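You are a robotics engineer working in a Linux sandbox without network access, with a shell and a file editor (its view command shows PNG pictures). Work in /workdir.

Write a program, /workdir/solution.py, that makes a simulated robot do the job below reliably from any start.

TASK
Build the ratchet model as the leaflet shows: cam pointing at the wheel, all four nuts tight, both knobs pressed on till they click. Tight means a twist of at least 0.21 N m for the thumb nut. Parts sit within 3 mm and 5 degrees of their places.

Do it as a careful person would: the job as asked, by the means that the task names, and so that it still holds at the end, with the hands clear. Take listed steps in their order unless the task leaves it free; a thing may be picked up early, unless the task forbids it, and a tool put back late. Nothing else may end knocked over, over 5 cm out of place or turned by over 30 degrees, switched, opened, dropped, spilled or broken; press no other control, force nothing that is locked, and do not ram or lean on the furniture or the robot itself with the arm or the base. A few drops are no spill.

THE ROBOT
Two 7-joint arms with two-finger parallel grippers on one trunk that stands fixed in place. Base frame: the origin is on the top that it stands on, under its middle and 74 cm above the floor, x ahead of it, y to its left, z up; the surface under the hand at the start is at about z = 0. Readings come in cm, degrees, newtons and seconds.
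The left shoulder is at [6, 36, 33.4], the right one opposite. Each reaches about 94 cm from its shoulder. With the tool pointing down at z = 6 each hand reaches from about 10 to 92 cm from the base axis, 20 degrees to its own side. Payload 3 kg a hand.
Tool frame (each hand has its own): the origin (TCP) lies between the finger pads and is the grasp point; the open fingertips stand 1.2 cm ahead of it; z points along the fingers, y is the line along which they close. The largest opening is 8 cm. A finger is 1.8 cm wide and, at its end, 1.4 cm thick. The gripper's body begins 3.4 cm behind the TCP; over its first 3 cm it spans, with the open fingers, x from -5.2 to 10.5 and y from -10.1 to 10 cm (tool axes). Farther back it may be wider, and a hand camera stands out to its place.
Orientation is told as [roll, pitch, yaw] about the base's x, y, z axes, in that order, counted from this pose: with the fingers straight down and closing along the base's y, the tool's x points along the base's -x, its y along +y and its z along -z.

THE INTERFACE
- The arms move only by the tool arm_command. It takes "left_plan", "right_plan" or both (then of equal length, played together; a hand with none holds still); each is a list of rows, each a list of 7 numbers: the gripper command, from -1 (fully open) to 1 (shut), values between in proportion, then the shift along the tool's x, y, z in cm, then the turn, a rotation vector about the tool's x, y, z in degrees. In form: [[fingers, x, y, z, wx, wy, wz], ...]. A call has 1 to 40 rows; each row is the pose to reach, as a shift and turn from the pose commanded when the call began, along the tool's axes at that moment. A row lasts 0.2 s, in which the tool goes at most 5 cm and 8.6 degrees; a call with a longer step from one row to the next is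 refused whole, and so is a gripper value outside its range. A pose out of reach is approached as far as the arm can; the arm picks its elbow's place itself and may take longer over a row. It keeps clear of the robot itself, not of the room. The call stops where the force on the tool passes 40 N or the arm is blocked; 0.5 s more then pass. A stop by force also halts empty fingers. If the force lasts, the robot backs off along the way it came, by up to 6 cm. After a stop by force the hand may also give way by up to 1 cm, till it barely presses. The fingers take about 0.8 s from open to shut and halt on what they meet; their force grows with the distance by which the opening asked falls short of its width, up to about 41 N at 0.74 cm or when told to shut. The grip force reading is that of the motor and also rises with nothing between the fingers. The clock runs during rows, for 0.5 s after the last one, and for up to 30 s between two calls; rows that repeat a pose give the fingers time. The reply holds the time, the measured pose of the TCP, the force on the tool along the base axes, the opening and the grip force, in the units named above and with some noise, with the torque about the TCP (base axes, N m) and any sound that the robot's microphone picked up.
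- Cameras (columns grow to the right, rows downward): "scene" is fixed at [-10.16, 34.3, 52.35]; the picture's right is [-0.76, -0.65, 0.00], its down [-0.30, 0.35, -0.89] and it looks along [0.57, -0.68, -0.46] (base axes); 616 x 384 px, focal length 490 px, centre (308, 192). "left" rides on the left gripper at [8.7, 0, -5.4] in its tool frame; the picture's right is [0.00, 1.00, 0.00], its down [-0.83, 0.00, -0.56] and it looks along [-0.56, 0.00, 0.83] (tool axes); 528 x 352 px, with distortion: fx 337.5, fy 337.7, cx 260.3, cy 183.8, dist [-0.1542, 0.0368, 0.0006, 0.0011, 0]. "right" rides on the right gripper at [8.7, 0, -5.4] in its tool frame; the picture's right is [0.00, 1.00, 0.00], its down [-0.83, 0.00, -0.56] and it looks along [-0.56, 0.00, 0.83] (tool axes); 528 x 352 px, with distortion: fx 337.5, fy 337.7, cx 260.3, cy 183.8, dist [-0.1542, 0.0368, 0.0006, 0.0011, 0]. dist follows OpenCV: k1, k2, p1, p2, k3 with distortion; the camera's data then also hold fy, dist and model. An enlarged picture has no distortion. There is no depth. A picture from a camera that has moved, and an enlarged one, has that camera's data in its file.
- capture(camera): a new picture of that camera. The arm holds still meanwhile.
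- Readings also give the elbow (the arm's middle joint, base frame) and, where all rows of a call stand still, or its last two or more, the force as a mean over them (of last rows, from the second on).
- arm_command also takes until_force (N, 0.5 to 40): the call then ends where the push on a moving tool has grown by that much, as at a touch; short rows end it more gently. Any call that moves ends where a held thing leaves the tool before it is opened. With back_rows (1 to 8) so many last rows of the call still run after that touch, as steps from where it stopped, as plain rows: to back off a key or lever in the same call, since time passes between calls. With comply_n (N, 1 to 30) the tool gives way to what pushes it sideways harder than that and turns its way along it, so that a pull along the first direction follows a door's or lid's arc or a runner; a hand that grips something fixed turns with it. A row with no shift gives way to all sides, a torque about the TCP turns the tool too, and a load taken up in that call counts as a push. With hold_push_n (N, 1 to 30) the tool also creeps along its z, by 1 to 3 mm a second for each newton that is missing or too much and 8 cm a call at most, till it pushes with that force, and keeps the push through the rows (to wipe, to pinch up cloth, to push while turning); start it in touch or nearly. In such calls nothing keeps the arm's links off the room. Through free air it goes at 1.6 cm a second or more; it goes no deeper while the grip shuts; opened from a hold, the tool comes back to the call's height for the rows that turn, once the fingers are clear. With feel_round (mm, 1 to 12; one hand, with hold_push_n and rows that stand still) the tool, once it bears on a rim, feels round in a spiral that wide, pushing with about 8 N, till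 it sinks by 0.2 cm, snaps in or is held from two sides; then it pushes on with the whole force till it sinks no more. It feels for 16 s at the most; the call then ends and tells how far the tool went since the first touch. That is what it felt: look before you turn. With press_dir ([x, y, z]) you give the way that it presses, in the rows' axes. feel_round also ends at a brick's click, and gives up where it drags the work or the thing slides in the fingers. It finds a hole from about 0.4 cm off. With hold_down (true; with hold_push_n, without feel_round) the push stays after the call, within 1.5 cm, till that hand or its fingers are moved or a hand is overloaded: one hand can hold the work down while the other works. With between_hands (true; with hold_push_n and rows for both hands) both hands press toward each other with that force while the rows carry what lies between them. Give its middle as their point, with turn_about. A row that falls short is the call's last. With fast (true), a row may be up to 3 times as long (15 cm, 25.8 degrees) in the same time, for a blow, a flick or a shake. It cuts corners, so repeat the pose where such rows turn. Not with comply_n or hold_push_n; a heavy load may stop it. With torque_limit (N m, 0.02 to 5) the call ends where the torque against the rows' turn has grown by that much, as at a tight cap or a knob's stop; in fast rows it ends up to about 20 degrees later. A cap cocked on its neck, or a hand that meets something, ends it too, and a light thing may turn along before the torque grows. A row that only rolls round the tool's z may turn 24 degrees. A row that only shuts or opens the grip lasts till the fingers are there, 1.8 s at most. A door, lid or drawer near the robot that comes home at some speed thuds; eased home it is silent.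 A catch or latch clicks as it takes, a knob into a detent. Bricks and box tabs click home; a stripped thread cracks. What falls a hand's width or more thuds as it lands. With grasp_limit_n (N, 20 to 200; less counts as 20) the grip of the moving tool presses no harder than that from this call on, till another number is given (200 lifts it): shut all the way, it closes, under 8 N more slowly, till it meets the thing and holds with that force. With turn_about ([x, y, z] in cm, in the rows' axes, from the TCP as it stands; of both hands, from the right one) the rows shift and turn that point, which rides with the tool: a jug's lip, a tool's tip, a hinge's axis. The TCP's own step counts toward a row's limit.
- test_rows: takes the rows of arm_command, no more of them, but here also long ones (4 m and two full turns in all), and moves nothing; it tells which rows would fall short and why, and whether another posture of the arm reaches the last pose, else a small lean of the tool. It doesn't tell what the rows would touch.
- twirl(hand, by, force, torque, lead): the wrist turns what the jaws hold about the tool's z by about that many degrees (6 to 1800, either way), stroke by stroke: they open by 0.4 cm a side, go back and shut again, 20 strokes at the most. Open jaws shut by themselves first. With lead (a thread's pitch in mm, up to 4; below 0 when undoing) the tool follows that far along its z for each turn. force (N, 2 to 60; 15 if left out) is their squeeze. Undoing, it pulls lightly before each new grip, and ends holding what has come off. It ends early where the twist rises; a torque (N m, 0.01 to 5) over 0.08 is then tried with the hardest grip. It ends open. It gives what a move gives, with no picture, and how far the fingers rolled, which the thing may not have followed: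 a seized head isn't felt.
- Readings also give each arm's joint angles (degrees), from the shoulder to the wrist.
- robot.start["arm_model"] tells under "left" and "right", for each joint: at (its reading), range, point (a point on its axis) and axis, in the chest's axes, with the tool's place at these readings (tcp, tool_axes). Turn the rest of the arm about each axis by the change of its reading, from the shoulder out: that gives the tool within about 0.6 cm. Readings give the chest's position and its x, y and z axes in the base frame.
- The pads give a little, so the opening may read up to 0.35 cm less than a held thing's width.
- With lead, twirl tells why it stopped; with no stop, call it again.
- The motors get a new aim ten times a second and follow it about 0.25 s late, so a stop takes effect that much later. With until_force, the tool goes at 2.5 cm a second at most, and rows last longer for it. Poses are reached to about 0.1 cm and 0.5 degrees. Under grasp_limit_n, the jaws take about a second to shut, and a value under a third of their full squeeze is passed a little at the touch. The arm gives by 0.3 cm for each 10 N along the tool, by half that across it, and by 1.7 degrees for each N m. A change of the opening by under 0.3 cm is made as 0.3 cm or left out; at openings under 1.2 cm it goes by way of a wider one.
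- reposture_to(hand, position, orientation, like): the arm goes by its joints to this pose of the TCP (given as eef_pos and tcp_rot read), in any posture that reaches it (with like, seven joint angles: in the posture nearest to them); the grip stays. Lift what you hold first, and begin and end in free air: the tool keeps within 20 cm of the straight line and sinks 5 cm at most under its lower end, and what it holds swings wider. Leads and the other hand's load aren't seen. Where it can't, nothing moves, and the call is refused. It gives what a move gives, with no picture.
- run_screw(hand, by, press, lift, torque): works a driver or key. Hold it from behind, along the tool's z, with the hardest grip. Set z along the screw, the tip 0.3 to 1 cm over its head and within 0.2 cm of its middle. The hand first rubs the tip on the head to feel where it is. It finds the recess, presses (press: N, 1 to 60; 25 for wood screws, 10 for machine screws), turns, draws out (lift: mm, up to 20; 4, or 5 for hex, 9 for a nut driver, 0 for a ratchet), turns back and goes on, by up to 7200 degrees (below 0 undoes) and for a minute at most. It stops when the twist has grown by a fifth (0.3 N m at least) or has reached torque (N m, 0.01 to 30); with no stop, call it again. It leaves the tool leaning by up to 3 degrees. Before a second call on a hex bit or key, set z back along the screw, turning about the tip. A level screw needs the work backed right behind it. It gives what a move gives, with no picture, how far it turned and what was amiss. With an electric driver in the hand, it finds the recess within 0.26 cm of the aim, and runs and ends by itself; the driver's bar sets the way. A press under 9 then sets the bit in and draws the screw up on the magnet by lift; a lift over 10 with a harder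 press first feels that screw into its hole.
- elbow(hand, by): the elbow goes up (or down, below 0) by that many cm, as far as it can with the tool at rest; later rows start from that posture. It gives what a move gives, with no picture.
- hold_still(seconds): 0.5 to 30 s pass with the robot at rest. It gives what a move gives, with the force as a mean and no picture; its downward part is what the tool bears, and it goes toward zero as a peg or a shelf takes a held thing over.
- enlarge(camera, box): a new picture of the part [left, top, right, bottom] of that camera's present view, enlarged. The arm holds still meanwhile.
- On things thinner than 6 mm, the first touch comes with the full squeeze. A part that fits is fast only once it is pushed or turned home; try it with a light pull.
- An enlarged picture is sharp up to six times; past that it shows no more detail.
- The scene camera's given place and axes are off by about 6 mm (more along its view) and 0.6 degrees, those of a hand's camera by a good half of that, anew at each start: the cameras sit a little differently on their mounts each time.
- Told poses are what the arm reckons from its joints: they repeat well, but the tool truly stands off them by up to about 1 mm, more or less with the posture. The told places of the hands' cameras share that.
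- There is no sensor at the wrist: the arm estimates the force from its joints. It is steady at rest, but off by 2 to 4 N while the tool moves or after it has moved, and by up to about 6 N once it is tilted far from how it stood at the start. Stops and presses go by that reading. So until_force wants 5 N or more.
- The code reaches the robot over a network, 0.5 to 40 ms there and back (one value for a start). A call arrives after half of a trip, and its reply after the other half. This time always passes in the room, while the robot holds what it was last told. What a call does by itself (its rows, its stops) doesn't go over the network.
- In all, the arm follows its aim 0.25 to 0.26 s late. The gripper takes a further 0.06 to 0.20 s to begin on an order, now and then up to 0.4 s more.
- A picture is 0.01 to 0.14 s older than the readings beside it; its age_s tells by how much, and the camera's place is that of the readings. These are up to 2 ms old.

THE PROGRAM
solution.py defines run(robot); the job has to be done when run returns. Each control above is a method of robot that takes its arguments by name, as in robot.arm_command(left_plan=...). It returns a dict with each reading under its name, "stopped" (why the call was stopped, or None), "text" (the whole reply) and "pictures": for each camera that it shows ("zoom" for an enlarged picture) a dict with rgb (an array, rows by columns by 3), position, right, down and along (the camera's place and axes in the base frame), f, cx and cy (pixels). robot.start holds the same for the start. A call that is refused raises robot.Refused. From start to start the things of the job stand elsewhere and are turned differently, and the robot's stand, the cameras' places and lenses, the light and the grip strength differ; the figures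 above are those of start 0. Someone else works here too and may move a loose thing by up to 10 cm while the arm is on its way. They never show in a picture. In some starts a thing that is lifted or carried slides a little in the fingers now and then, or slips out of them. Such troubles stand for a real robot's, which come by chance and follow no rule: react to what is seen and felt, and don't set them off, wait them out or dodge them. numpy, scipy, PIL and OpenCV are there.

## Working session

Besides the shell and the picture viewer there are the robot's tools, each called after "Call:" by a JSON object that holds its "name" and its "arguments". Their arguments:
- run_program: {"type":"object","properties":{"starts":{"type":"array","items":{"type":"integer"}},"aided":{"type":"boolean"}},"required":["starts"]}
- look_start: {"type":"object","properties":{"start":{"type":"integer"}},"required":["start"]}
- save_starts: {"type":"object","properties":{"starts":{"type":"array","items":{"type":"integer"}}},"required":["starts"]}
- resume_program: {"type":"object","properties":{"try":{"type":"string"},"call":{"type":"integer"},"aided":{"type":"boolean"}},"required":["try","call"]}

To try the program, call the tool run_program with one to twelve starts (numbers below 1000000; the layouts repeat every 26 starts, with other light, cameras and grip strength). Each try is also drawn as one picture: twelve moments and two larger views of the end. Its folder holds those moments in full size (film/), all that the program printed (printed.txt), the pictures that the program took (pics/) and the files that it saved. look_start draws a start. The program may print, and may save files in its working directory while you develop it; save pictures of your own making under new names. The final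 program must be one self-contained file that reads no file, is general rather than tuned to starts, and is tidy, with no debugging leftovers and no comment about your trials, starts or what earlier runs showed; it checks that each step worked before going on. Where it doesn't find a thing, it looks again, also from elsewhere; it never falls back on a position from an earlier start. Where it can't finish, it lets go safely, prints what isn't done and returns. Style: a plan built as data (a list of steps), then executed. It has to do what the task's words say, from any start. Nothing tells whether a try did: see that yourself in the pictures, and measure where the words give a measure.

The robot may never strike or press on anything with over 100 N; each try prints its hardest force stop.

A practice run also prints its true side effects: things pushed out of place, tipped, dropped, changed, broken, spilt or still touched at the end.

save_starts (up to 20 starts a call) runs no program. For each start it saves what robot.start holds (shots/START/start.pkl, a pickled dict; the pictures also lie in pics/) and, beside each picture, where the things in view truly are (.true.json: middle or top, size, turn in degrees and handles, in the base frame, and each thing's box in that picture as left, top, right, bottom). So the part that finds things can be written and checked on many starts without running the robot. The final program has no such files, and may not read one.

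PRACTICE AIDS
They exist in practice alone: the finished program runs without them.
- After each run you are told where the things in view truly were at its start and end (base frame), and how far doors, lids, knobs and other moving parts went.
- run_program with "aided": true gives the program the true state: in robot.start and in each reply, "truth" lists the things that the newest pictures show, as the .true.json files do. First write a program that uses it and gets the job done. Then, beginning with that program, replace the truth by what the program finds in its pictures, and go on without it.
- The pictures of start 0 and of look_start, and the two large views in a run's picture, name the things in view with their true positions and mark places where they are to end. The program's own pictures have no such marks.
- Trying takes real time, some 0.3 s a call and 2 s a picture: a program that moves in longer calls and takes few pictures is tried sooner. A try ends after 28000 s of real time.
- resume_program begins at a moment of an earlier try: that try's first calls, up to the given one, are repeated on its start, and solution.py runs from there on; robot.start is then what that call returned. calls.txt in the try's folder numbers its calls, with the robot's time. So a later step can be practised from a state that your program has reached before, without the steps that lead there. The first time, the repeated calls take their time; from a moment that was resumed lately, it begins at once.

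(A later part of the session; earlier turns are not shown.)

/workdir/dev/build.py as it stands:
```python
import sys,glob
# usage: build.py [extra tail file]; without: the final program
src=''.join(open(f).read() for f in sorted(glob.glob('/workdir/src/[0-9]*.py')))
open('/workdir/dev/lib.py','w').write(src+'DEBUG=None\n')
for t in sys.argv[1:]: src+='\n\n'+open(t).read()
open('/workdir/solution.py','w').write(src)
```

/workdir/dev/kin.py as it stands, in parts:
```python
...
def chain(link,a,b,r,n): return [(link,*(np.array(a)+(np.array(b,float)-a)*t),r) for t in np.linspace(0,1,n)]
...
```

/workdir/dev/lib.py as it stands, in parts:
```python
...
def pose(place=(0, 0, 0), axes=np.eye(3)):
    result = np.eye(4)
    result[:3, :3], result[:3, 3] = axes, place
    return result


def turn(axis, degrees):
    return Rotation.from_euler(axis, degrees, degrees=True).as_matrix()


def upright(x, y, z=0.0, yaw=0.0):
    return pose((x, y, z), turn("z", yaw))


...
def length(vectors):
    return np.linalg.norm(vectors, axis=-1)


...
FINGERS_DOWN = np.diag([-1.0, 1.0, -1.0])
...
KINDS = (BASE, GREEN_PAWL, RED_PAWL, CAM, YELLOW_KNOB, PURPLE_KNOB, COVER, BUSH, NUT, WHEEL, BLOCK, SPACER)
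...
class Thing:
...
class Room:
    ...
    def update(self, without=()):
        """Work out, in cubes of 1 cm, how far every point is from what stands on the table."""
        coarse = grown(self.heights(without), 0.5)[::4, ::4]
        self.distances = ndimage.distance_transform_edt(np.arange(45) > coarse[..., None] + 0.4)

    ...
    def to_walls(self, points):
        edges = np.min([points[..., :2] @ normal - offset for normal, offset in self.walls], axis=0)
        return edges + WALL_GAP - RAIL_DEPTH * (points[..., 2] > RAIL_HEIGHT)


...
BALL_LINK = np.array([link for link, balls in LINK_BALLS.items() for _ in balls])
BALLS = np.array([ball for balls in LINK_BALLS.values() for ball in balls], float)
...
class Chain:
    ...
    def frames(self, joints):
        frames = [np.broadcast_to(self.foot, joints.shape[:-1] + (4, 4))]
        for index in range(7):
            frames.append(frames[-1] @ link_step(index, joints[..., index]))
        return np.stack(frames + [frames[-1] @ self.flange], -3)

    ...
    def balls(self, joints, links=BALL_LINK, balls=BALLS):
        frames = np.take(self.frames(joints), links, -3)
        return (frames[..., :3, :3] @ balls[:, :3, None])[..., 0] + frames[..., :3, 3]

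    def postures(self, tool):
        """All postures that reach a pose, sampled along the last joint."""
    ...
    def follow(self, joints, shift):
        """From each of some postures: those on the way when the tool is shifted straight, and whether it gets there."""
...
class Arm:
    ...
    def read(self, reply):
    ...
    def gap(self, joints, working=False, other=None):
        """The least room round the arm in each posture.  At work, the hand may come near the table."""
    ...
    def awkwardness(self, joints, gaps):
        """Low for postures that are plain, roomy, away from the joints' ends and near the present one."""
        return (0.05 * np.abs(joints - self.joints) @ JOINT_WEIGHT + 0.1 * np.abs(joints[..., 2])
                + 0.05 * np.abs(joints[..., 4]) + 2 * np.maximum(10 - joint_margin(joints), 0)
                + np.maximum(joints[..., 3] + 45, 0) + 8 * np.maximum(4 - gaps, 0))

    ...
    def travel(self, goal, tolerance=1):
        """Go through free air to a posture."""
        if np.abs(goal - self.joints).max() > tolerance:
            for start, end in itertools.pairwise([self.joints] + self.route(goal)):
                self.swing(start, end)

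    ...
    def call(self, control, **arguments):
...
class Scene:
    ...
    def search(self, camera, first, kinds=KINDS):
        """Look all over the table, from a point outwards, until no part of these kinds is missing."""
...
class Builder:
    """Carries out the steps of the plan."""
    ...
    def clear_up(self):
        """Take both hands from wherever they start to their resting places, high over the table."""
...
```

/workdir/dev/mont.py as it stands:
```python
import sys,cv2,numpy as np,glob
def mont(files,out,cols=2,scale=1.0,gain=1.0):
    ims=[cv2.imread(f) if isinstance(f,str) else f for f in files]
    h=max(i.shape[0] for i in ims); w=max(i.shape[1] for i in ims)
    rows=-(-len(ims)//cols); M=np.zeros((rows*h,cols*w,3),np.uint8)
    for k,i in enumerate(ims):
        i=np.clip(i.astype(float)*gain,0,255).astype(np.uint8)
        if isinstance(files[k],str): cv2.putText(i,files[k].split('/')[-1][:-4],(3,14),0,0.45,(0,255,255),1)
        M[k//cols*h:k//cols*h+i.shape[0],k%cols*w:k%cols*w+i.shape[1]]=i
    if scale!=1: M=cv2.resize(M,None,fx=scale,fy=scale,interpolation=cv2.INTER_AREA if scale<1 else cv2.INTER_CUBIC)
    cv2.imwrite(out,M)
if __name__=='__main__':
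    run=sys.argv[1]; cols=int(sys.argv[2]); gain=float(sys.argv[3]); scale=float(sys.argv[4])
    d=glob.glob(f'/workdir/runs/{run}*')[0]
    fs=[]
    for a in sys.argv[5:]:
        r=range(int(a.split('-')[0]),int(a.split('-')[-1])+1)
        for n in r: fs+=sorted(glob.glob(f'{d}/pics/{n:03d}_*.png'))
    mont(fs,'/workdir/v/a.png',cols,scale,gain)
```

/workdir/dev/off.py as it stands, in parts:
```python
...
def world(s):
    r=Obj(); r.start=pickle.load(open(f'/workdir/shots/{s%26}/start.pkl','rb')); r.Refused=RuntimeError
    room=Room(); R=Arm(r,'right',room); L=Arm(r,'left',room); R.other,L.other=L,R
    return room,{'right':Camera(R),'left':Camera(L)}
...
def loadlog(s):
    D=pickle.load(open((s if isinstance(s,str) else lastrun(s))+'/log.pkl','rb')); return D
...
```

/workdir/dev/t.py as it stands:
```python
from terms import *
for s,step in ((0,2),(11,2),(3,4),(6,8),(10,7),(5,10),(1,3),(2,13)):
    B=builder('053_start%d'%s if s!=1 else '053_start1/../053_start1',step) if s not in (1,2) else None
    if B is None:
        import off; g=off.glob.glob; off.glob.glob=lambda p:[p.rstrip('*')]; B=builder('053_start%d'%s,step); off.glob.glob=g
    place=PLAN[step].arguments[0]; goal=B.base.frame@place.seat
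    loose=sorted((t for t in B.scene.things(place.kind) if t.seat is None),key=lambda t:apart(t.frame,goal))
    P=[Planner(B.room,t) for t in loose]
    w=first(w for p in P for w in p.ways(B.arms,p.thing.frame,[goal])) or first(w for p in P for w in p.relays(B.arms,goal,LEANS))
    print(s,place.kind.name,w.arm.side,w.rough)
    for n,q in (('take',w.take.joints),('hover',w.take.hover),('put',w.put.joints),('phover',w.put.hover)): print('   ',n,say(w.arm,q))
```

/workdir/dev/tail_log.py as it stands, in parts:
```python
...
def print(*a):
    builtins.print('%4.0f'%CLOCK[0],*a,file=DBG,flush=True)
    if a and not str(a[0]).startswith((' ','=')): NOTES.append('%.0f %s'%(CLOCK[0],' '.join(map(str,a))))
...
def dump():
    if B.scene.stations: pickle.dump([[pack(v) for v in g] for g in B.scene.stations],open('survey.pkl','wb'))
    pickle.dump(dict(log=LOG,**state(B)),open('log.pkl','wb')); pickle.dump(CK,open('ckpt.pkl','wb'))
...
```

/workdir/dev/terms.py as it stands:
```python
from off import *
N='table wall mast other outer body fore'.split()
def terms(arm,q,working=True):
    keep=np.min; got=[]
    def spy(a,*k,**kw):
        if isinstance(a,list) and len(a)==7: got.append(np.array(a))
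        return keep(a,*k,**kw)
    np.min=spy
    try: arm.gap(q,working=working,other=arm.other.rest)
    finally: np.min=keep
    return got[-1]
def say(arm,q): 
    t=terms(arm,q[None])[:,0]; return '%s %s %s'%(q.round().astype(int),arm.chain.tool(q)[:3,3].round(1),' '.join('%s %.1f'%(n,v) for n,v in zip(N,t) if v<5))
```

```bash
cd /workdir/dev && cat > tail_p.py <<'E'
def run(robot):
    global B
    B=Builder(robot); B.clear_up(); arm=B.arms[0]; P=builtins.print; s=int(os.getcwd().split('start')[-1])
    c=pickle.load(open('/workdir/v/map%d.pkl'%s,'rb')); B.room.things=[Thing({k.name:k for k in KINDS}[n],f,su) for n,f,su,_ in c['things']]; B.room.walls=c['walls']; B.room.fixtures=c['fixtures']; B.room.update()
    rng=np.random.default_rng(s); OUT=[]; t0=time.time()
    def rep(q):
        T=arm.chain.tool(q); ang=Rotation.from_matrix(T[:3,:3]@FINGERS_DOWN).as_euler('xyz',degrees=True)
        try: r=arm.call('reposture_to',hand='right',position=T[:3,3].tolist(),orientation=ang.tolist(),like=((q-arm.chain.zeros)*arm.chain.signs).tolist()); return 'ok' if not r['stopped'] else r['stopped']
        except Refusal as e: return str(e)
    while time.time()-t0<420:
        a=rng.uniform(-75,80); out=turn('z',a)[:,0]; r=rng.uniform(9,17)
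        tool=upright(*(np.array([6,-36,0])+r*out)[:2],rng.uniform(8.5,14),rng.uniform(0,360))@pose(axes=turn('y',rng.choice([0,0,12,-12,24,-22,36,-30,45]))@FINGERS_DOWN)
        safe=pose(9*out)@tool; Q=arm.chain.postures(safe)
        if not len(Q): continue
        Q=Q[arm.gap(Q)>2.6]
        if not len(Q): continue
        path,ok=arm.chain.follow(Q,-9*out)
        if not ok.any(): continue
        path=path[:,ok]; g=arm.gap(path[-1],working=True); k=np.flatnonzero((g<0.5))
        if not len(k): continue
        k=k[np.argmin(arm.awkwardness(path[0,k],4+0*k)+rng.uniform(0,15,len(k)))]; path=path[:,k]
        if (arm.room.to_walls(arm.chain.balls(path))-BALLS[:,3]).min()<1: continue
        try: arm.travel(path[0])
        except Trouble as e: OUT.append(dict(travel=str(e),q=path[0])); continue
        q0=arm.joints.copy(); d=arm.tool[:3,:3].T@-out
        t=robot.test_rows(right_plan=[[-1,*(d*.5*i),0,0,0] for i in range(1,23)])['text']
        res=[]
        for q in path[1:]:
            if arm.gap(q[None],working=True)[0]>4: continue
            w=rep(q); res.append((q,w,arm.joints.copy()))
            if w!='ok': break
        OUT.append(dict(q0=q0,way=-out,rows=t,res=res))
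        if len(res)>1: rep(path[0])
    pickle.dump(OUT,open('guard.pkl','wb')); P(len(OUT))
E
cat tail_log.py tail_p.py > /tmp/t.py && python3 build.py /tmp/t.py
```

```text
(no output)
```

Call:
{"name": "run_program", "arguments": {"starts": [0,4,1]}}

```text
start 0: the program ran to its end; ended at 1478 s after 1265 calls; force stops 0; side effects: none; picture: runs/054_start0/film.png
truly, at the start (base frame, cm): ratchet model base middle [33.4, -42.2, 3.7], turned -89.0 degrees; wide bronze bush middle [19.8, -37.3, 0.5], turned -49.0 degrees; toothed ratchet wheel middle [27.8, -16.1, 2.5], turned 102.0 degrees; green model pawl middle [27.2, -77.3, 1.1], turned 55.0 degrees; red model pawl middle [33.8, -71.2, 1.1], turned -111.0 degrees; yellow selector cam middle [12.8, -13.1, 2.9], turned -138.0 degrees; black spring block middle [55.3, -72.3, 1.1], turned 177.0 degrees; black spring block middle [47.4, -42.3, 1.1], turned 41.0 degrees; cover spacer middle [22.4, -54.4, 1.9], turned 57.0 degrees; cover spacer middle [63.8, -71.9, 1.9], turned -97.0 degrees; cover spacer middle [11.2, -66.9, 1.9], turned 141.0 degrees; cover spacer middle [22.0, -73.1, 1.9], turned 87.0 degrees; clear model cover middle [42.5, -17.0, 1.2], turned -90.0 degrees; thumb nut middle [29.7, -57.6, 0.8], turned 49.0 degrees; thumb nut middle [42.6, -64.1, 0.8], turned -23.0 degrees; thumb nut middle [33.8, -63.1, 0.8], turned -111.0 degrees
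truly, at the end (base frame, cm): ratchet model base middle [33.4, -42.2, 3.7], turned -89.0 degrees; wide bronze bush middle [19.8, -37.3, 0.5], turned -49.0 degrees; toothed ratchet wheel middle [27.8, -16.1, 2.5], turned 102.0 degrees; green model pawl middle [27.2, -77.3, 1.1], turned 55.0 degrees; red model pawl middle [33.8, -71.2, 1.1], turned -111.0 degrees; yellow selector cam middle [12.8, -13.1, 2.9], turned -138.0 degrees; black spring block middle [55.3, -72.3, 1.1], turned 177.0 degrees; black spring block middle [47.4, -42.3, 1.1], turned 41.0 degrees; cover spacer middle [22.4, -54.4, 1.9], turned 57.0 degrees; clear model cover middle [42.5, -17.0, 1.2], turned -90.0 degrees; thumb nut middle [29.7, -57.6, 0.8], turned 49.0 degrees; thumb nut middle [42.6, -64.1, 0.8], turned -23.0 degrees; thumb nut middle [33.8, -63.1, 0.8], turned -111.0 degrees; thumb nut middle [43.2, -78.5, 0.8], turned -104.0 degrees; big purple knob middle [47.3, -33.8, 1.6], turned -83.0 degrees; small yellow knob middle [47.5, -49.5, 1.1], turned -71.0 degrees
136

start 4: the program ran to its end; ended at 1449 s after 1241 calls; force stops 0; side effects: none; picture: runs/054_start4/film.png
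truly, at the start (base frame, cm): ratchet model base middle [32.5, -52.0, 3.7], turned -90.0 degrees; wide bronze bush middle [20.2, -50.5, 0.5], turned -37.0 degrees; toothed ratchet wheel middle [26.4, -29.3, 2.5], turned -162.0 degrees; green model pawl middle [14.0, -56.1, 1.1], turned -18.0 degrees; red model pawl middle [17.2, -67.0, 1.1], turned -139.0 degrees; yellow selector cam middle [24.9, -17.5, 2.9], turned 125.0 degrees; black spring block middle [30.6, -78.5, 1.1], turned 15.0 degrees; black spring block middle [16.1, -74.2, 1.1], turned -32.0 degrees; cover spacer middle [36.7, -65.3, 1.9], turned -30.0 degrees; cover spacer middle [17.3, -80.8, 1.9], turned -102.0 degrees; cover spacer middle [46.3, -65.7, 1.9], turned -147.0 degrees; cover spacer middle [25.3, -69.6, 1.9], turned -145.0 degrees; clear model cover middle [42.0, -23.5, 1.2], turned -89.0 degrees; thumb nut middle [39.6, -70.8, 0.8], turned -134.0 degrees; thumb nut middle [52.4, -76.5, 0.8], turned -79.0 degrees; thumb nut middle [46.6, -70.8, 0.8], turned 132.0 degrees
truly, at the end (base frame, cm): ratchet model base middle [32.5, -52.0, 3.7], turned -90.0 degrees; toothed ratchet wheel middle [26.4, -29.3, 2.5], turned -162.0 degrees; yellow selector cam middle [24.9, -17.5, 2.9], turned 125.0 degrees; clear model cover middle [42.0, -23.5, 1.2], turned -89.0 degrees; model leaflet middle [62.4, -52.0, 13.3], turned -90.0 degrees
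135

start 1: the program ran to its end; ended at 1430 s after 1255 calls; force stops 0; side effects: none; picture: runs/054_start1/film.png
truly, at the start (base frame, cm): ratchet model base middle [26.9, -39.1, 3.7], turned -13.0 degrees; wide bronze bush middle [17.1, -7.4, 0.5], turned 21.0 degrees; toothed ratchet wheel middle [20.2, -21.3, 2.5], turned -66.0 degrees; green model pawl middle [40.4, -70.6, 1.1], turned -73.0 degrees; red model pawl middle [26.5, -59.3, 1.1], turned 6.0 degrees; yellow selector cam middle [24.7, -5.3, 2.9], turned -147.0 degrees; black spring block middle [29.8, -71.7, 1.1], turned 155.0 degrees; cover spacer middle [44.9, -60.1, 1.9], turned -53.0 degrees; cover spacer middle [38.7, -80.4, 1.9], turned -79.0 degrees; cover spacer middle [40.7, -59.5, 1.9], turned -35.0 degrees; cover spacer middle [45.9, -77.0, 1.9], turned 61.0 degrees; clear model cover middle [39.6, -12.6, 1.2], turned -71.0 degrees; thumb nut middle [41.6, -53.2, 0.8], turned -100.0 degrees; thumb nut middle [34.9, -55.8, 0.8], turned 79.0 degrees; thumb nut middle [34.8, -63.5, 0.8], turned -102.0 degrees; thumb nut middle [24.6, -70.9, 0.8], turned -88.0 degrees
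truly, at the end (base frame, cm): ratchet model base middle [26.9, -39.1, 3.7], turned -13.0 degrees; wide bronze bush middle [17.1, -7.4, 0.5], turned 21.0 degrees; toothed ratchet wheel middle [20.2, -21.3, 2.5], turned -66.0 degrees; yellow selector cam middle [24.7, -5.3, 2.9], turned -147.0 degrees; cover spacer middle [40.7, -59.5, 1.9], turned -35.0 degrees; clear model cover middle [39.6, -12.6, 1.2], turned -71.0 degrees; thumb nut middle [41.6, -53.2, 0.8], turned -100.0 degrees; thumb nut middle [34.9, -55.8, 0.8], turned 79.0 degrees; display sign middle [35.0, 3.0, 6.0], turned 0.0 degrees; stepped display side middle [31.0, 10.0, 10.1], turned -90.0 degrees; slotted panel rest middle [35.0, 10.0, 1.3], turned -90.0 degrees; stepped display side middle [31.0, 17.0, 10.1], turned -90.0 degrees; model leaflet middle [62.4, -42.0, 13.3], turned -90.0 degrees
132
```

```bash
cd /workdir/dev && export OMP_NUM_THREADS=1 OPENBLAS_NUM_THREADS=1 && cat > t.py <<'E'
from terms import *
import collections
O=[]
for s in (0,4,1): O+=pickle.load(open('/workdir/runs/054_start%d/guard.pkl'%s,'rb'))
print(collections.Counter(o['travel'] for o in O if 'travel' in o))
O=[o for o in O if 'rows' in o]
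print(collections.Counter(re.sub(r'[-\d.]+','#',o['rows'])[:200] for o in O).most_common(4))
print(collections.Counter(w for o in O for _,w,_ in o['res']))
print(O[3]['rows'][:400])
E
python3 t.py
```

```text
Counter({'no free path': 1})
[("right hand would fall short: row #, #, #, #, #, #, #, #, #, #, #, # (row #: the arm would meet the robot's body; short by # cm and # degrees; no clear posture reaches the last pose from here)", 34), ("right hand would fall short: row #, #, #, #, #, #, #, #, #, #, #, #, #, # (row #: the arm would meet the robot's body; short by # cm and # degrees; no clear posture reaches the last pose from here)", 32), ("right hand would fall short: row #, #, #, #, #, #, #, #, #, #, # (row #: the arm would meet the robot's body; short by # cm and # degrees; no clear posture reaches the last pose from here)", 29), ("right hand would fall short: row #, #, #, #, #, #, #, #, #, #, #, #, # (row #: the arm would meet the robot's body; short by # cm and # degrees; no clear posture reaches the last pose from here)", 29)]
Counter({'ok': 1548, 'reposture_to was refused: it found no way there; nothing moved': 385})
right hand would fall short: row 11, 12, 13, 14, 15, 16, 17, 18, 19, 20, 21, 22 (row 11: the arm would meet the robot's body; short by 0.4 cm and 0.0 degrees; no clear posture reaches the last pose from here)
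```

```bash
cd /workdir/dev && export OMP_NUM_THREADS=1 OPENBLAS_NUM_THREADS=1 && cat > guard.py <<'E'
from terms import *
O=[]
for s in (0,4,1): O+=pickle.load(open('/workdir/runs/054_start%d/guard.pkl'%s,'rb'))
O=[o for o in O if 'rows' in o]
room,cams=world(0); arm=cams['right'].arm; room.fixtures*=0; room.update(); room.walls=[(np.array([0,1.]),-200)]
QB=[];R=[]
for o in O:
    m=re.search(r'\(row (\d+): ([^;]*); short by ([\d.]+)',o['rows'])
    if m and 'body' in m[2]:
        d=int(m[1])*.5-float(m[3]); p,ok=arm.chain.follow(o['q0'][None],o['way']*max(d,.01)); QB.append(p[-1,0])
    r=o['res']
    if len(r)>1 and r[-1][1]!='ok': R.append((r[-2][0],r[-1][0]))
QB=np.array(QB); R=np.array(R)
def pairs(Q):
    C=arm.chain.balls(Q); a=np.flatnonzero(BALL_LINK>=5); b=np.flatnonzero(BALL_LINK<3)
    G=length(C[:,a,None]-C[:,None,b])-BALLS[a,3,None]-BALLS[b,3]
    G[:,(BALL_LINK[a]==5)&(BALLS[a,2]<-10)]=99
    k=G.reshape(len(Q),-1).argmin(1); return G.reshape(len(Q),-1).min(1),a[k//len(b)],b[k%len(b)]
if __name__=='__main__':
  for name,Q in (('rows',QB),('rep',R.mean(1))):
    g,a,b=pairs(Q); print(name,len(Q))
    for i in sorted(set(zip(a,b))):
        s=(a==i[0])&(b==i[1])
        if s.sum()>3: print('  ',BALL_LINK[i[0]],BALLS[i[0]],BALL_LINK[i[1]],BALLS[i[1]],s.sum(),np.percentile(g[s],[0,25,50,75,100]).round(1))
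E
python3 guard.py
```

```text
rows 386
   5 [ 0.    8.33 -8.33  3.6 ] 2 [ 0.   0.  -7.   6.2] 11 [-0.7  0.   0.2  0.7  2.8]
   5 [ 0.    8.33 -8.33  3.6 ] 2 [0.  0.  7.  6.2] 16 [-1.1 -0.4  0.3  0.7  3. ]
   5 [ 0.   9.  -5.   3.6] 2 [ 0.   0.  -7.   6.2] 13 [-2.6 -2.2 -1.6 -0.8 -0.2]
   5 [ 0.   9.  -5.   3.6] 2 [0.  0.  7.  6.2] 12 [-2.2 -1.5 -1.2 -0.9 -0.3]
   6 [8.8 3.5 0.  5. ] 2 [ 0.   0.  -7.   6.2] 59 [0.7 1.4 1.6 2.2 3.7]
   6 [8.8 3.5 0.  5. ] 2 [0.  0.  7.  6.2] 53 [-0.4  1.2  1.4  2.1  3.7]
   6 [ 8.8 -1.   0.   5. ] 2 [ 0.   0.  -7.   6.2] 39 [0.5 1.  1.4 1.7 2.7]
   6 [ 8.8 -1.   0.   5. ] 2 [0.  0.  7.  6.2] 40 [-1.1  0.3  0.8  1.4  3.1]
   7 [4.5 4.5 8.3 3. ] 2 [ 0.   0.  -7.   6.2] 8 [2.1 2.2 2.4 2.8 3.4]
   7 [4.5 4.5 8.3 3. ] 2 [0.  0.  7.  6.2] 4 [-0.2  0.3  0.8  1.   1. ]
   8 [ 0.  -7.5 -6.6  3.5] 1 [  0.   0. -17.   6.] 39 [0.3 3.1 3.5 3.9 4.4]
   8 [ 0.  -7.5 -6.6  3.5] 1 [  0.   -1.5 -11.5   6. ] 7 [1.2 2.1 2.3 2.8 3.5]
   8 [ 0.   7.5 -6.6  3.5] 1 [  0.   0. -17.   6.] 47 [0.5 2.6 3.1 3.6 4.4]
   8 [ 0.   7.5 -6.6  3.5] 1 [  0.   -1.5 -11.5   6. ] 14 [0.3 1.9 2.3 2.4 3.6]
   8 [ 8.7  0.  -6.2  2.5] 1 [  0.   -1.5 -11.5   6. ] 8 [0.5 1.5 1.6 2.2 4. ]
   8 [ 8.7  0.  -6.2  2.5] 1 [ 0. -3. -6.  6.] 6 [1.3 1.4 1.9 2.5 2.7]
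rep 383
   5 [ 0.    8.33 -8.33  3.6 ] 2 [ 0.   0.  -7.   6.2] 20 [0.2 1.1 1.5 1.7 2.8]
   5 [ 0.    8.33 -8.33  3.6 ] 2 [0.  0.  7.  6.2] 31 [1.6 2.1 2.3 2.4 2.8]
   6 [8.8 3.5 0.  5. ] 2 [ 0.   0.  -7.   6.2] 60 [1.  1.5 1.8 2.2 3.3]
   6 [8.8 3.5 0.  5. ] 2 [0.  0.  7.  6.2] 54 [0.8 1.2 1.4 1.8 3.9]
   6 [ 8.8 -1.   0.   5. ] 2 [ 0.   0.  -7.   6.2] 37 [0.9 1.4 1.7 2.  4.1]
   6 [ 8.8 -1.   0.   5. ] 2 [0.  0.  7.  6.2] 38 [0.4 0.9 1.1 1.5 3.4]
   7 [4.5 4.5 8.3 3. ] 2 [ 0.   0.  -7.   6.2] 8 [1.9 2.1 2.4 2.7 3.3]
   7 [4.5 4.5 8.3 3. ] 2 [0.  0.  7.  6.2] 5 [0.3 0.3 0.8 0.8 1.2]
   8 [ 0.  -7.5 -6.6  3.5] 1 [  0.   0. -17.   6.] 36 [0.3 3.  3.4 3.9 4.5]
   8 [ 0.  -7.5 -6.6  3.5] 1 [  0.   -1.5 -11.5   6. ] 8 [0.7 2.  2.5 2.9 3.5]
   8 [ 0.   7.5 -6.6  3.5] 1 [  0.   0. -17.   6.] 48 [0.5 2.6 3.  3.6 4.6]
   8 [ 0.   7.5 -6.6  3.5] 1 [  0.   -1.5 -11.5   6. ] 16 [0.1 1.8 2.4 3.  8.4]
   8 [ 8.7  0.  -6.2  2.5] 1 [  0.   -1.5 -11.5   6. ] 6 [1.1 1.2 1.4 2.  2.3]
```

```bash
cd /workdir/dev && export OMP_NUM_THREADS=1 OPENBLAS_NUM_THREADS=1 && cat > t.py <<'E'
from guard import *
from scipy.optimize import least_squares
dev=[np.abs(q-j).max() for o in O for q,w,j in o['res'] if w=='ok']; print('posture dev',np.percentile(dev,[50,75,90,99]))
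OK=np.array([j for o in O for q,w,j in o['res'] if w=='ok']); 
NO=np.array([o['res'][-1][0] for o in O if o['res'] and o['res'][-1][1]!='ok'])
def seg(a,b,c,d):
    u,v,w=b-a,d-c,a-c; A,Bb,C,D,E=[(x*y).sum(-1) for x,y in ((u,u),(u,v),(v,v),(u,w),(v,w))]
    s=np.clip((Bb*E-C*D)/(A*C-Bb*Bb+1e-6),0,1); t=np.clip((Bb*s+E)/(C+1e-9),0,1); s=np.clip((Bb*t-D)/(A+1e-9),0,1)
    return length(w+s[...,None]*u-t[...,None]*v)
M=[(5,0,7,-15,0,8,0,4),(5,0,8,0,0,0,0,5),(6,8.8,3.5,0,8.8,-1,0,5),(6,0,0,1,8,0,0,4),(7,0,0,7,4.5,4.5,8.3,3.5),(8,0,-7.5,-6.6,0,7.5,-6.6,4.5),(8,8.7,0,-6.2,5,0,-8.5,2.5),(8,0,-4.8,-.5,0,4.8,-.5,1.8)]
F=[(0,0,0,3,0,0,10,7.5),(1,0,0,-17,0,-3,-6,7.5),(2,0,0,-7,0,0,7,7),(2,0,-7,4,0,-19,0,6)]
L=np.array([m[0] for m in M+F]); P0=np.array([m[1:] for m in M+F],float); n=len(M)
def G(P,Fr):
    f=Fr[:,L]; a=(f[...,:3,:3]@P[:,:3,None])[...,0]+f[...,:3,3]; b=(f[...,:3,:3]@P[:,3:6,None])[...,0]+f[...,:3,3]
    return seg(a[:,:n,None],b[:,:n,None],a[:,None,n:],b[:,None,n:])-P[:n,6,None]-P[n:,6]
FB,FO,FN=(arm.chain.frames(q) for q in (QB,OK,NO))
def g(P,Fr): return G(P,Fr).min((1,2))
FO=FO[g(P0,FO)<3]
def res(x,w):
    P=x.reshape(P0.shape); return np.r_[w*g(P,FB),np.minimum(g(P,FO),0),np.maximum(g(P,FN),0),.08*(x-P0.ravel())]
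for w in (1,0.0):
    x=least_squares(res,P0.ravel(),args=(w,),loss='soft_l1',f_scale=.3,max_nfev=25).x; P=x.reshape(P0.shape)
    print(np.c_[L,P].round(1)); print('rows',np.percentile(g(P,FB),[1,5,25,50,75,95,99]),'ok',np.percentile(g(P,FO),[0,1,5]),'no',np.percentile(g(P,FN),[90,95,99,100]))
    k=G(P,FB).reshape(len(FB),-1).argmin(1); print(np.bincount(k,minlength=n*len(F)).reshape(n,-1).T)
E
python3 t.py
```

```text
posture dev [ 2.64  4.62  6.41 10.33]
[[  5.    5.8  11.3 -21.1 -11.8  -0.3 -15.   -6.5]
 [  5.    6.7   7.2   2.    4.1  -5.3   1.6   6.8]
 [  6.    7.2   5.3   0.1  10.3  -0.5  -0.1   2.3]
 [  6.    0.    0.    1.    9.1   0.2   0.1   3.3]
 [  7.   -0.   -0.    7.    8.5   5.7   6.6   3.4]
 [  8.   -0.5  -6.6  -5.3   0.2   6.9  -6.    8.5]
 [  8.   10.2  -0.8  -4.9   5.    0.   -8.5   3.5]
 [  8.   -0.3  -5.2   1.1  -1.6   4.8   2.8   4.7]
 [  0.    0.5   0.4   2.9   0.6   0.6   9.3   5.8]
 [  1.    0.1  -0.  -20.5  -2.5  -5.   -4.7   2.4]
 [  2.   -0.4  -9.   -8.6   0.1  -9.2   8.4  11.3]
 [  2.    0.   -7.    4.    0.  -19.    0.    6. ]]
rows [-1.28 -0.54 -0.18 -0.    0.16  0.38  0.55] ok [-1.51 -0.34 -0.01] no [0.25 0.42 1.06 1.34]
[[  0   0   0   0   0 149   1  21]
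 [  0   0   0   0   8  15   5   0]
 [ 38  16 105  18   8   0   2   0]
 [  0   0   0   0   0   0   0   0]]
[[  5.    0.8   7.8 -14.9  -2.9   9.4  -0.6   2.1]
 [  5.   -0.1   7.8   0.1   0.   -0.   -0.    4.9]
 [  6.    7.8   3.3   0.1   8.   -1.   -0.1   4.3]
 [  6.   -0.    0.    1.    8.    0.   -0.    4. ]
 [  7.   -0.   -0.    7.    4.7   4.7   8.9   3.4]
 [  8.   -0.6  -6.7  -4.9   0.4   6.6  -5.    6. ]
 [  8.    7.    0.9  -8.1   5.   -0.   -8.5   5. ]
 [  8.    0.   -4.8  -0.5  -0.    4.8  -0.5   1.8]
 [  0.    0.   -0.    3.    0.4   0.5   7.2   9.1]
 [  1.    1.1   2.9 -20.6  -0.7  -4.8 -11.    4.5]
 [  2.   -0.4  -1.   -7.    0.1  -3.3   6.9   9.2]
 [  2.    0.   -7.    4.    0.  -19.    0.    6. ]]
rows [-3.44 -2.51 -0.56 -0.11  0.13  0.52  0.74] ok [-1.01 -0.38 -0.03] no [0.11 0.18 0.45 3.49]
[[  0   0   0   0   0 115   0   0]
 [  0   0   0   0   2  51  13   0]
 [ 45   7 140   0   6   0   7   0]
 [  0   0   0   0   0   0   0   0]]
```

```bash
cd /workdir/dev && export OMP_NUM_THREADS=1 OPENBLAS_NUM_THREADS=1 && python3 - <<'E'
s=open('t.py').read()
s=s[:s.index('FB,FO,FN=')]+'''
LG=np.array([v['joints'] for d in glob.glob('/workdir/runs/053*') for l in loadlog(d)['log'] for v in l['views'] if v['side']=='right'])
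FB,FO,FN,FL=(arm.chain.frames(q) for q in (QB,OK,NO,LG))
def g(P,Fr): return G(P,Fr).min((1,2))
FO=np.vstack([FO[g(P0,FO)<3],FL[g(P0,FL)<4]])
W=np.full(P0.shape,.13); W[n:,6]=3; W[:n,6]=.05
def res(x):
    P=x.reshape(P0.shape); return np.r_[g(P,FB),np.minimum(g(P,FO),0),np.maximum(g(P,FN),0),W.ravel()*(x-P0.ravel())*1]
def rr(x):
    r=res(x); m=len(r)-P0.size; r[:m]=np.sign(r[:m])*np.sqrt(2*.09*(np.sqrt(1+r[:m]**2/.09)-1)); return r
x=least_squares(rr,P0.ravel(),max_nfev=30).x; P=x.reshape(P0.shape).round(1)
print(np.c_[L,P]); print('rows',np.percentile(g(P,FB),[1,5,25,50,75,95,99]),'ok',np.percentile(g(P,FO),[0,1,5]),'no',np.percentile(g(P,FN),[90,95,99,100]),'logs',np.sort(g(P,FL))[:12])
k=G(P,FB).reshape(len(FB),-1).argmin(1); print(np.bincount(k,minlength=n*len(F)).reshape(n,-1).T)
bad=np.array([[9,14,-25,-163,-160,197,25],[9,20,-11,-160,-156,204,37],[-28,12,-18,-165,-159,197,35],[31,20,33,-159,162,208,69],[97,78,-69,-168,67,87,-18],[11,20,1,-160,-154,192,-135],[2,18,17,-160,-143,189,-108]],float)
print(g(P,arm.chain.frames(bad)), g(P,arm.chain.frames(np.array([[21,10,-6,-162,-159,200,-126],[16,-5,9,-161,-155,210,-86.]]))))
'''
open('t.py','w').write(s)
E
python3 t.py
```

```text
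posture dev [ 2.64  4.62  6.41 10.33]
[[  5.    5.2  10.1 -19.1  -4.7  -3.3 -14.5   1.4]
 [  5.   -0.3   8.1   0.7  -0.    0.    0.    5.3]
 [  6.    7.9   5.2  -0.   10.3  -0.9  -0.1   3.1]
 [  6.    0.   -0.    1.    8.   -0.   -0.    4. ]
 [  7.   -0.   -0.    7.    7.8   4.9   4.7   1.1]
 [  8.   -0.1  -7.5  -5.8   0.1   7.4  -5.7   4.7]
 [  8.   10.9  -0.9  -8.    5.    0.   -8.5   1.1]
 [  8.   -1.7  -4.6   1.3  -1.    4.5   0.6   3.6]
 [  0.    0.    0.1   3.    1.    0.6  11.8   7.8]
 [  1.    0.3   0.6 -20.8  -2.4  -2.4  -6.    7.1]
 [  2.   -0.1  -3.9 -10.    0.   -4.1   9.8   7. ]
 [  2.    0.6  -6.5   2.3   0.2 -18.8  -0.7   6. ]]
rows [-1.53 -0.66 -0.19  0.04  0.21  0.5   0.7 ] ok [-1.69 -0.35 -0.  ] no [0.23 0.34 1.14 4.33] logs [-0.51 -0.22 -0.22  0.05  0.24  0.26  0.26  0.66  0.97  0.97  1.2   1.21]
[[  0   0   0   0   0 120   0  24]
 [  0   0   0   0   4  43  11   0]
 [ 49   1 125   0   7   0   0   0]
 [  2   0   0   0   0   0   0   0]]
[ 0.76 -2.23 -0.78 -1.14 -0.28 -0.12  0.09] [-0.56  2.12]
```

```bash
cd /workdir && for s in 4 8 9; do echo == $s; grep -B7 -A3 "slipped" runs/053_start$s/dbg.txt | cut -c1-150; done; grep -n "^ *\S* *width" runs/053_start*/dbg.txt | awk '{split($1,a,"/"); split(a[2],b,"start"); n[b[2]]++; f[b[2]]+=$NF} END{for(k in n) printf "%s:%.0f(%d) ",k,f[k]/n[k],n[k]}'
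```

```text
== 4
 552    142 hover thumb nut [ 39.59 -70.81  -0.   -14.07] d [ -0.01   0.03  -0.   -13.88] 0.96/1.00 T [39.6, -70.8, 0.8] -134.0 t0
 558    143 grasp thumb nut [ 39.57 -70.89  -0.02   8.14] d [-0.02 -0.08 -0.02  8.34] 0.99/0.91 T [39.6, -70.8, 0.8] -134.0 t0
 561    width 2.73 44.9
 565    STOP stopped (right hand): the held thing left the tool; the commanded pose is now the measured one
 565    SOUND : thud
 565    STOP stopped (right hand): the held thing left the tool; the commanded pose is now the measured one
 565    SOUND : thud
 565 put the thumb nut on stud 1: the thumb nut slipped out of the fingers
 572    144 identify thumb nut [ 39.64 -66.28  -0.     0.97] d [-0.02  0.04 -0.    0.97] 0.93/0.92 T [39.7, -66.3, 0.8] -100.0 t0
 572   take thumb nut right lean 0 lift 10.5 cost 18/16 
 579    145 hover thumb nut [ 39.59 -66.23  -0.   -12.47] d [ -0.05   0.05  -0.   -13.44] 0.96/1.00 T [39.7, -66.3, 0.8] -100.0 t0
== 8
 344    82 hover spacer [ 36.87 -25.91   0.01 -11.14] d [ -0.14   0.06   0.01 -14.01] 0.90/0.92 T [36.9, -26.0, 1.9] -52.0 t0
 349    83 grasp spacer [ 37.03 -25.88   0.     7.91] d [ 0.16  0.03 -0.    5.03] 0.73/0.81 T [36.9, -26.0, 1.9] -52.0 t0
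 352    width 1.72 41.1
 356    STOP stopped (right hand): the held thing left the tool; the commanded pose is now the measured one
 356    SOUND : thud
 356    STOP stopped (right hand): the held thing left the tool; the commanded pose is now the measured one
 356    SOUND : thud
 356 put the spacer on stud 1: the spacer slipped out of the fingers
 378    85 identify spacer [  5.93 -27.8   -0.     3.97] d [ 0.01 -0.01 -0.    3.97] 0.40/1.00 T [37.1, -23.8, 0.9] -28.0 t90
 433    93 identify spacer [  6.28 -27.74  -0.    -2.06] d [ 0.36  0.08 -0.   -2.06] 0.37/1.00 T [37.1, -23.8, 0.9] -28.0 t90
 475   take spacer right lean 0 lift 10.5 cost 21/13 
== 9
 295    61 hover cam [23.11  5.54 -0.01 34.1 ] d [ 0.05 -0.06 -0.01  0.88] 0.91/1.00 T [22.6, 5.2, 2.9] 34.0 t0
 300    62 grasp cam [23.14  5.58  0.03 34.35] d [0.03 0.04 0.04 0.26] 0.97/0.74 T [22.6, 5.2, 2.9] 34.0 t0
 304    width 1.12 27.9
 308    STOP stopped (right hand): the held thing left the tool; the commanded pose is now the measured one
 308    SOUND : thud
 308    STOP stopped (right hand): the held thing left the tool; the commanded pose is now the measured one
 308    SOUND : thud
 308 put the cam between the pawls, pointing at the wheel: the cam slipped out of the fingers
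 312    63 identify yellow knob [27.06  8.75  0.   -1.6 ] d [ -0.01   0.01   0.   -61.6 ] 0.32/0.75 
 318    64 identify yellow knob [26.49  9.05  0.   -0.09] d [  0.07   1.1    0.   119.91] 0.33/1.00 
 322    65 identify cam [27.01  8.24  0.   16.05] d [-0.11 -0.26  0.   -3.95] 0.34/1.00 T [28.2, 7.3, 1.1] 53.0 t90
1:27(4) 2:39(13) 3:45(2) 4:43(20) 5:36(9) 6:41(11) 8:41(11) 9:28(5) 10:40(5) 22:35(18) 
```

```bash
cd /workdir/dev && export OMP_NUM_THREADS=1 OPENBLAS_NUM_THREADS=1 && cat > t.py <<'E'
from off import *
for s,w,t0 in ((8,'spacer',340),(9,'cam',295),(4,'nut',550)):
    D=loadlog('/workdir/runs/053_start%d'%s); seen=[]
    for l in D['log']:
        for t in l['truth']:
            if w in t['name'] and l['clock']>t0 and (s!=4 or l['clock']<600):
                k=(tuple(t['centre']),t['tilt'])
                if not any(length(np.subtract(k[0],o[0]))<.5 for o in seen): seen.append(k); print(s,'%.0f'%l['clock'],t['centre'],t['yaw'],t['tilt'],t['size'])
E
python3 t.py; cd ..; for s in 8:340:358 9:296:310; do IFS=: read a b c <<< $s; awk -v b=$b -v c=$c '$2>b && $2<c {printf "%s:%s ",$2,substr($4,1,5)}' runs/053_start$a/calls.txt; echo; done
```

```text
8 344 [58.9, -42.5, 1.9] 153.0 0 [1.8, 1.8, 3.8]
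8 344 [48.0, -43.5, 1.9] -60.0 0 [1.8, 1.8, 3.8]
8 344 [56.8, -48.5, 1.9] 101.0 0 [1.8, 1.8, 3.8]
8 344 [36.9, -26.0, 1.9] -52.0 0 [1.8, 1.8, 3.8]
8 367 [37.1, -23.8, 0.9] -28.0 90 [1.8, 1.8, 3.8]
8 502 [39.4, -18.3, 12.2] 143.0 0 [1.8, 1.8, 3.8]
8 504 [39.4, -18.4, 9.9] 143.0 0 [1.8, 1.8, 3.8]
8 515 [39.5, -18.3, 3.5] 143.0 0 [1.8, 1.8, 3.8]
8 616 [27.4, -19.1, 12.1] 149.0 2 [1.8, 1.8, 3.8]
8 618 [27.6, -19.0, 9.8] 149.0 2 [1.8, 1.8, 3.8]
8 629 [27.4, -19.2, 3.5] 149.0 0 [1.8, 1.8, 3.8]
8 720 [26.3, -1.3, 12.0] 100.0 1 [1.8, 1.8, 3.8]
8 722 [26.3, -1.4, 9.9] 100.0 1 [1.8, 1.8, 3.8]
8 733 [26.3, -1.2, 3.5] 100.0 0 [1.8, 1.8, 3.8]
9 300 [22.6, 5.2, 2.9] 34.0 0 [3.7, 2.6, 5.8]
9 312 [28.2, 7.3, 1.1] 53.0 90 [3.7, 2.6, 5.8]
4 552 [39.6, -70.8, 0.8] -134.0 0 [2.8, 2.8, 1.5]
4 552 [52.4, -76.5, 0.8] -79.0 0 [2.8, 2.8, 1.5]
4 552 [46.6, -70.8, 0.8] 132.0 0 [2.8, 2.8, 1.5]
4 572 [39.7, -66.3, 0.8] -100.0 0 [2.8, 2.8, 1.5]
4 595 [39.4, -61.0, 11.4] 58.0 0 [2.8, 2.8, 1.5]
4 597 [39.4, -61.1, 8.8] 58.0 1 [2.8, 2.8, 1.5]
341.8:repos 343.1:arm_c 344.1:hold_ 344.1:enlar 345.3:arm_c 349.1:arm_c 349.1:enlar 350.1:arm_c 351.3:arm_c 352.3:hold_ 354.0:arm_c 356.2:repos 357.7:arm_c 
296.3:arm_c 300.1:arm_c 300.2:enlar 301.2:arm_c 302.5:arm_c 303.6:hold_ 305.3:arm_c 307.6:repos 309.1:arm_c 
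```

```bash
cd /workdir && f(){ echo "== $1"; grep -v "identify" runs/053_start$1/dbg.txt | grep -B$3 -A$4 -m$5 "$2" | cut -c1-140; }; f 1 "not between" 5 3 1; f 4 "not between" 4 2 1; f 5 "wheel is not" 2 2 2; f 2 "spacer is not" 2 2 1; f 6 "base is not" 4 2 3; f 22 "cam is not" 2 0 1
```

```text
== 1
 208 == step 2 put the bush on the main post
 208   take bush right lean 0 lift 10.5 cost 28/42 
 223    56 hover bush [17.16 -7.17  0.   -7.07] d [-0.06  0.04  0.   -1.29] 0.94/1.00 T [17.1, -7.4, 0.5] 21.0 t0
 228    57 grasp bush [16.86 -6.99  0.   -5.78] d [-0.3   0.17  0.    0.  ] 0.00/0.00 T [13.7, -11.3, 0.5] 3.0 t0
 232    width 0.0 17.8
 232 put the bush on the main post: the bush is not between the fingers
 241   take bush right lean 0 lift 10.5 cost 26/40 
 253    60 hover bush [ 13.59 -11.17   0.    -4.98] d [-0.13 -0.01  0.   -5.04] 0.89/1.00 T [13.7, -11.3, 0.5] 3.0 t0
 258    61 grasp bush [ 13.44 -11.17   0.    -4.82] d [-0.16 -0.   -0.   -4.88] 0.60/1.00 T [13.7, -11.3, 0.5] 3.0 t0
== 4
 756    157 grasp thumb nut [ 38.57 -76.63  -0.    -1.37] d [0.3  0.08 0.   0.  ] 0.00/0.00 T [46.6, -70.8, 0.8] 132.0 t0
 758    STOP stopped in row 1 (right hand): the force on the tool passed its limit at 40 N (the readings are from after the
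 758    STOP stopped in row 1 (right hand): the force on the tool passed its limit at 40 N (the readings are from after the
 759    width 2.79 0.2
 759 put the thumb nut on stud 2: the thumb nut is not between the fingers
 766   take thumb nut right lean 0 lift 10.5 cost 10/26 
 772    159 hover thumb nut [ 41.82 -67.29  -0.   -11.24] d [  0.02  -0.03  -0.   -14.36] 0.94/1.00 T [46.6, -70.8, 0.8] 132.0 t0
== 5
 173   take wheel right lean 0 lift 10.5 cost 22/30 
 182    51 hover wheel [19.61  1.45  0.01  4.43] d [ 0.11 -0.16  0.01  6.49] 0.30/1.00 T [19.4, 1.4, 2.5] 130.0 t0
 182 put the wheel on the bush: the wheel is not where it was
 186   take wheel right lean 0 lift 10.5 cost 18/32 
 194    56 hover wheel [19.59  1.49 -0.01 -7.53] d [-0.06  0.18 -0.01 -9.68] 0.47/1.00 T [19.4, 1.4, 2.5] 130.0 t0
 194 put the wheel on the bush: the wheel is not where it was
 199   take wheel right lean 0 lift 10.5 cost 17/35 
 205    58 hover wheel [19.56  1.59 -0.    2.83] d [ 0.07  0.05 -0.    3.14] 0.66/1.00 T [19.4, 1.4, 2.5] 130.0 t0
== 2
 537   take spacer right lean 12 lift 4.5 cost 45/21 
 546    94 hover spacer [ 16.43 -50.3    0.05   1.32] d [-0.01  0.06  0.05 -8.09] 0.33/0.91 T [16.3, -50.3, 1.9] -62.0 t0
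 546 put the spacer on stud 1: the spacer is not where it was
 556   take spacer right lean 12 lift 4.5 cost 46/25 
 568    96 hover spacer [ 16.23 -50.49   0.   -28.26] d [ -0.15  -0.03  -0.   -12.25] 0.84/0.93 T [16.3, -50.3, 1.9] -62.0 t0
== 6
 411    114 grasp cam [ 15.07   3.47   0.09 172.2 ] d [ 0.06  0.09  0.03 -1.56] 0.76/0.72 T [15.4, 3.1, 2.9] 174.0 t0
 414    width 1.11 40.5
 424    115 hold cam [ 33.45 -32.62  10.49 -93.61] d [-0.02 -0.09  0.01  0.1 ] 0.84/0.46 T [33.6, -32.1, 12.8] -94.0 t0
 424    116 base base [ 33.68 -29.69   0.61 -93.66] d [-0.01 -0.16  0.1   0.11] 0.55/0.85 T [33.3, -29.7, 3.7] -94.0 t0
 424 put the cam between the pawls, pointing at the wheel: the base is not where it was
 448    117 findbase base [ 33.72 -29.54   0.52 -93.72] d [ 0.03 -0.    0.01  0.05] 1.00/0.34 T [33.3, -29.7, 3.7] -94.0 t0
 463   take cam right lean 12 lift 10.5 cost 12/21 
--
 487    130 grasp cam [ 14.98   3.46   0.11 172.52] d [ 0.04  0.08  0.05 -1.4 ] 0.75/0.71 T [15.3, 3.1, 2.9] 174.0 t0
 490    width 1.1 40.7
 499    131 hold cam [ 33.58 -32.57  10.52 -93.44] d [ 0.04 -0.02  0.03  0.11] 0.90/0.47 T [33.7, -32.1, 12.8] -94.0 t0
 499    132 base base [ 33.71 -29.69   0.61 -93.69] d [-0.01 -0.16  0.09  0.03] 0.55/0.85 T [33.3, -29.7, 3.7] -94.0 t0
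 499 put the cam between the pawls, pointing at the wheel: the base is not where it was
 524    133 findbase base [ 33.68 -29.51   0.51 -93.79] d [-0.03  0.02 -0.01 -0.07] 1.00/0.34 T [33.3, -29.7, 3.7] -94.0 t0
 540   take cam right lean 12 lift 10.5 cost 12/21 
--
 560    146 grasp cam [ 14.77   3.29   0.06 179.74] d [-0.17 -0.12  0.    6.  ] 0.57/0.78 T [15.3, 3.1, 2.9] 174.0 t0
 564    width 1.11 40.8
 574    147 hold cam [ 33.35 -32.47  10.66 -98.35] d [-0.12  0.09  0.18 -4.56] 0.83/0.42 T [33.7, -32.1, 13.4] -98.0 t0
 574    148 base base [ 33.67 -29.7    0.61 -93.71] d [-0.01 -0.19  0.1   0.09] 0.55/0.86 T [33.3, -29.7, 3.7] -94.0 t0
 574 put the cam between the pawls, pointing at the wheel: the base is not where it was
 598    149 findbase base [ 33.66 -29.5    0.51 -93.74] d [-0.02  0.02  0.    0.05] 1.00/0.34 T [33.3, -29.7, 3.7] -94.0 t0
 608   take cam right lean 12 lift 10.5 cost 13/20 
== 22
1330    184 base base [ 34.8  -11.81   0.16 -93.83] d [ 0.13  0.11 -0.03  0.04] 1.00/0.71 T [34.7, -11.9, 3.7] -94.0 t0
1330    185 placed cam [ 34.62 -14.82   1.69 -94.08] d [ 0.03 -0.03 -0.07 -0.26] 0.93/0.08 T [34.6, -14.4, 4.5] -94.0 t0
1330 see that the cam points at the wheel: the cam is not in its place
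```

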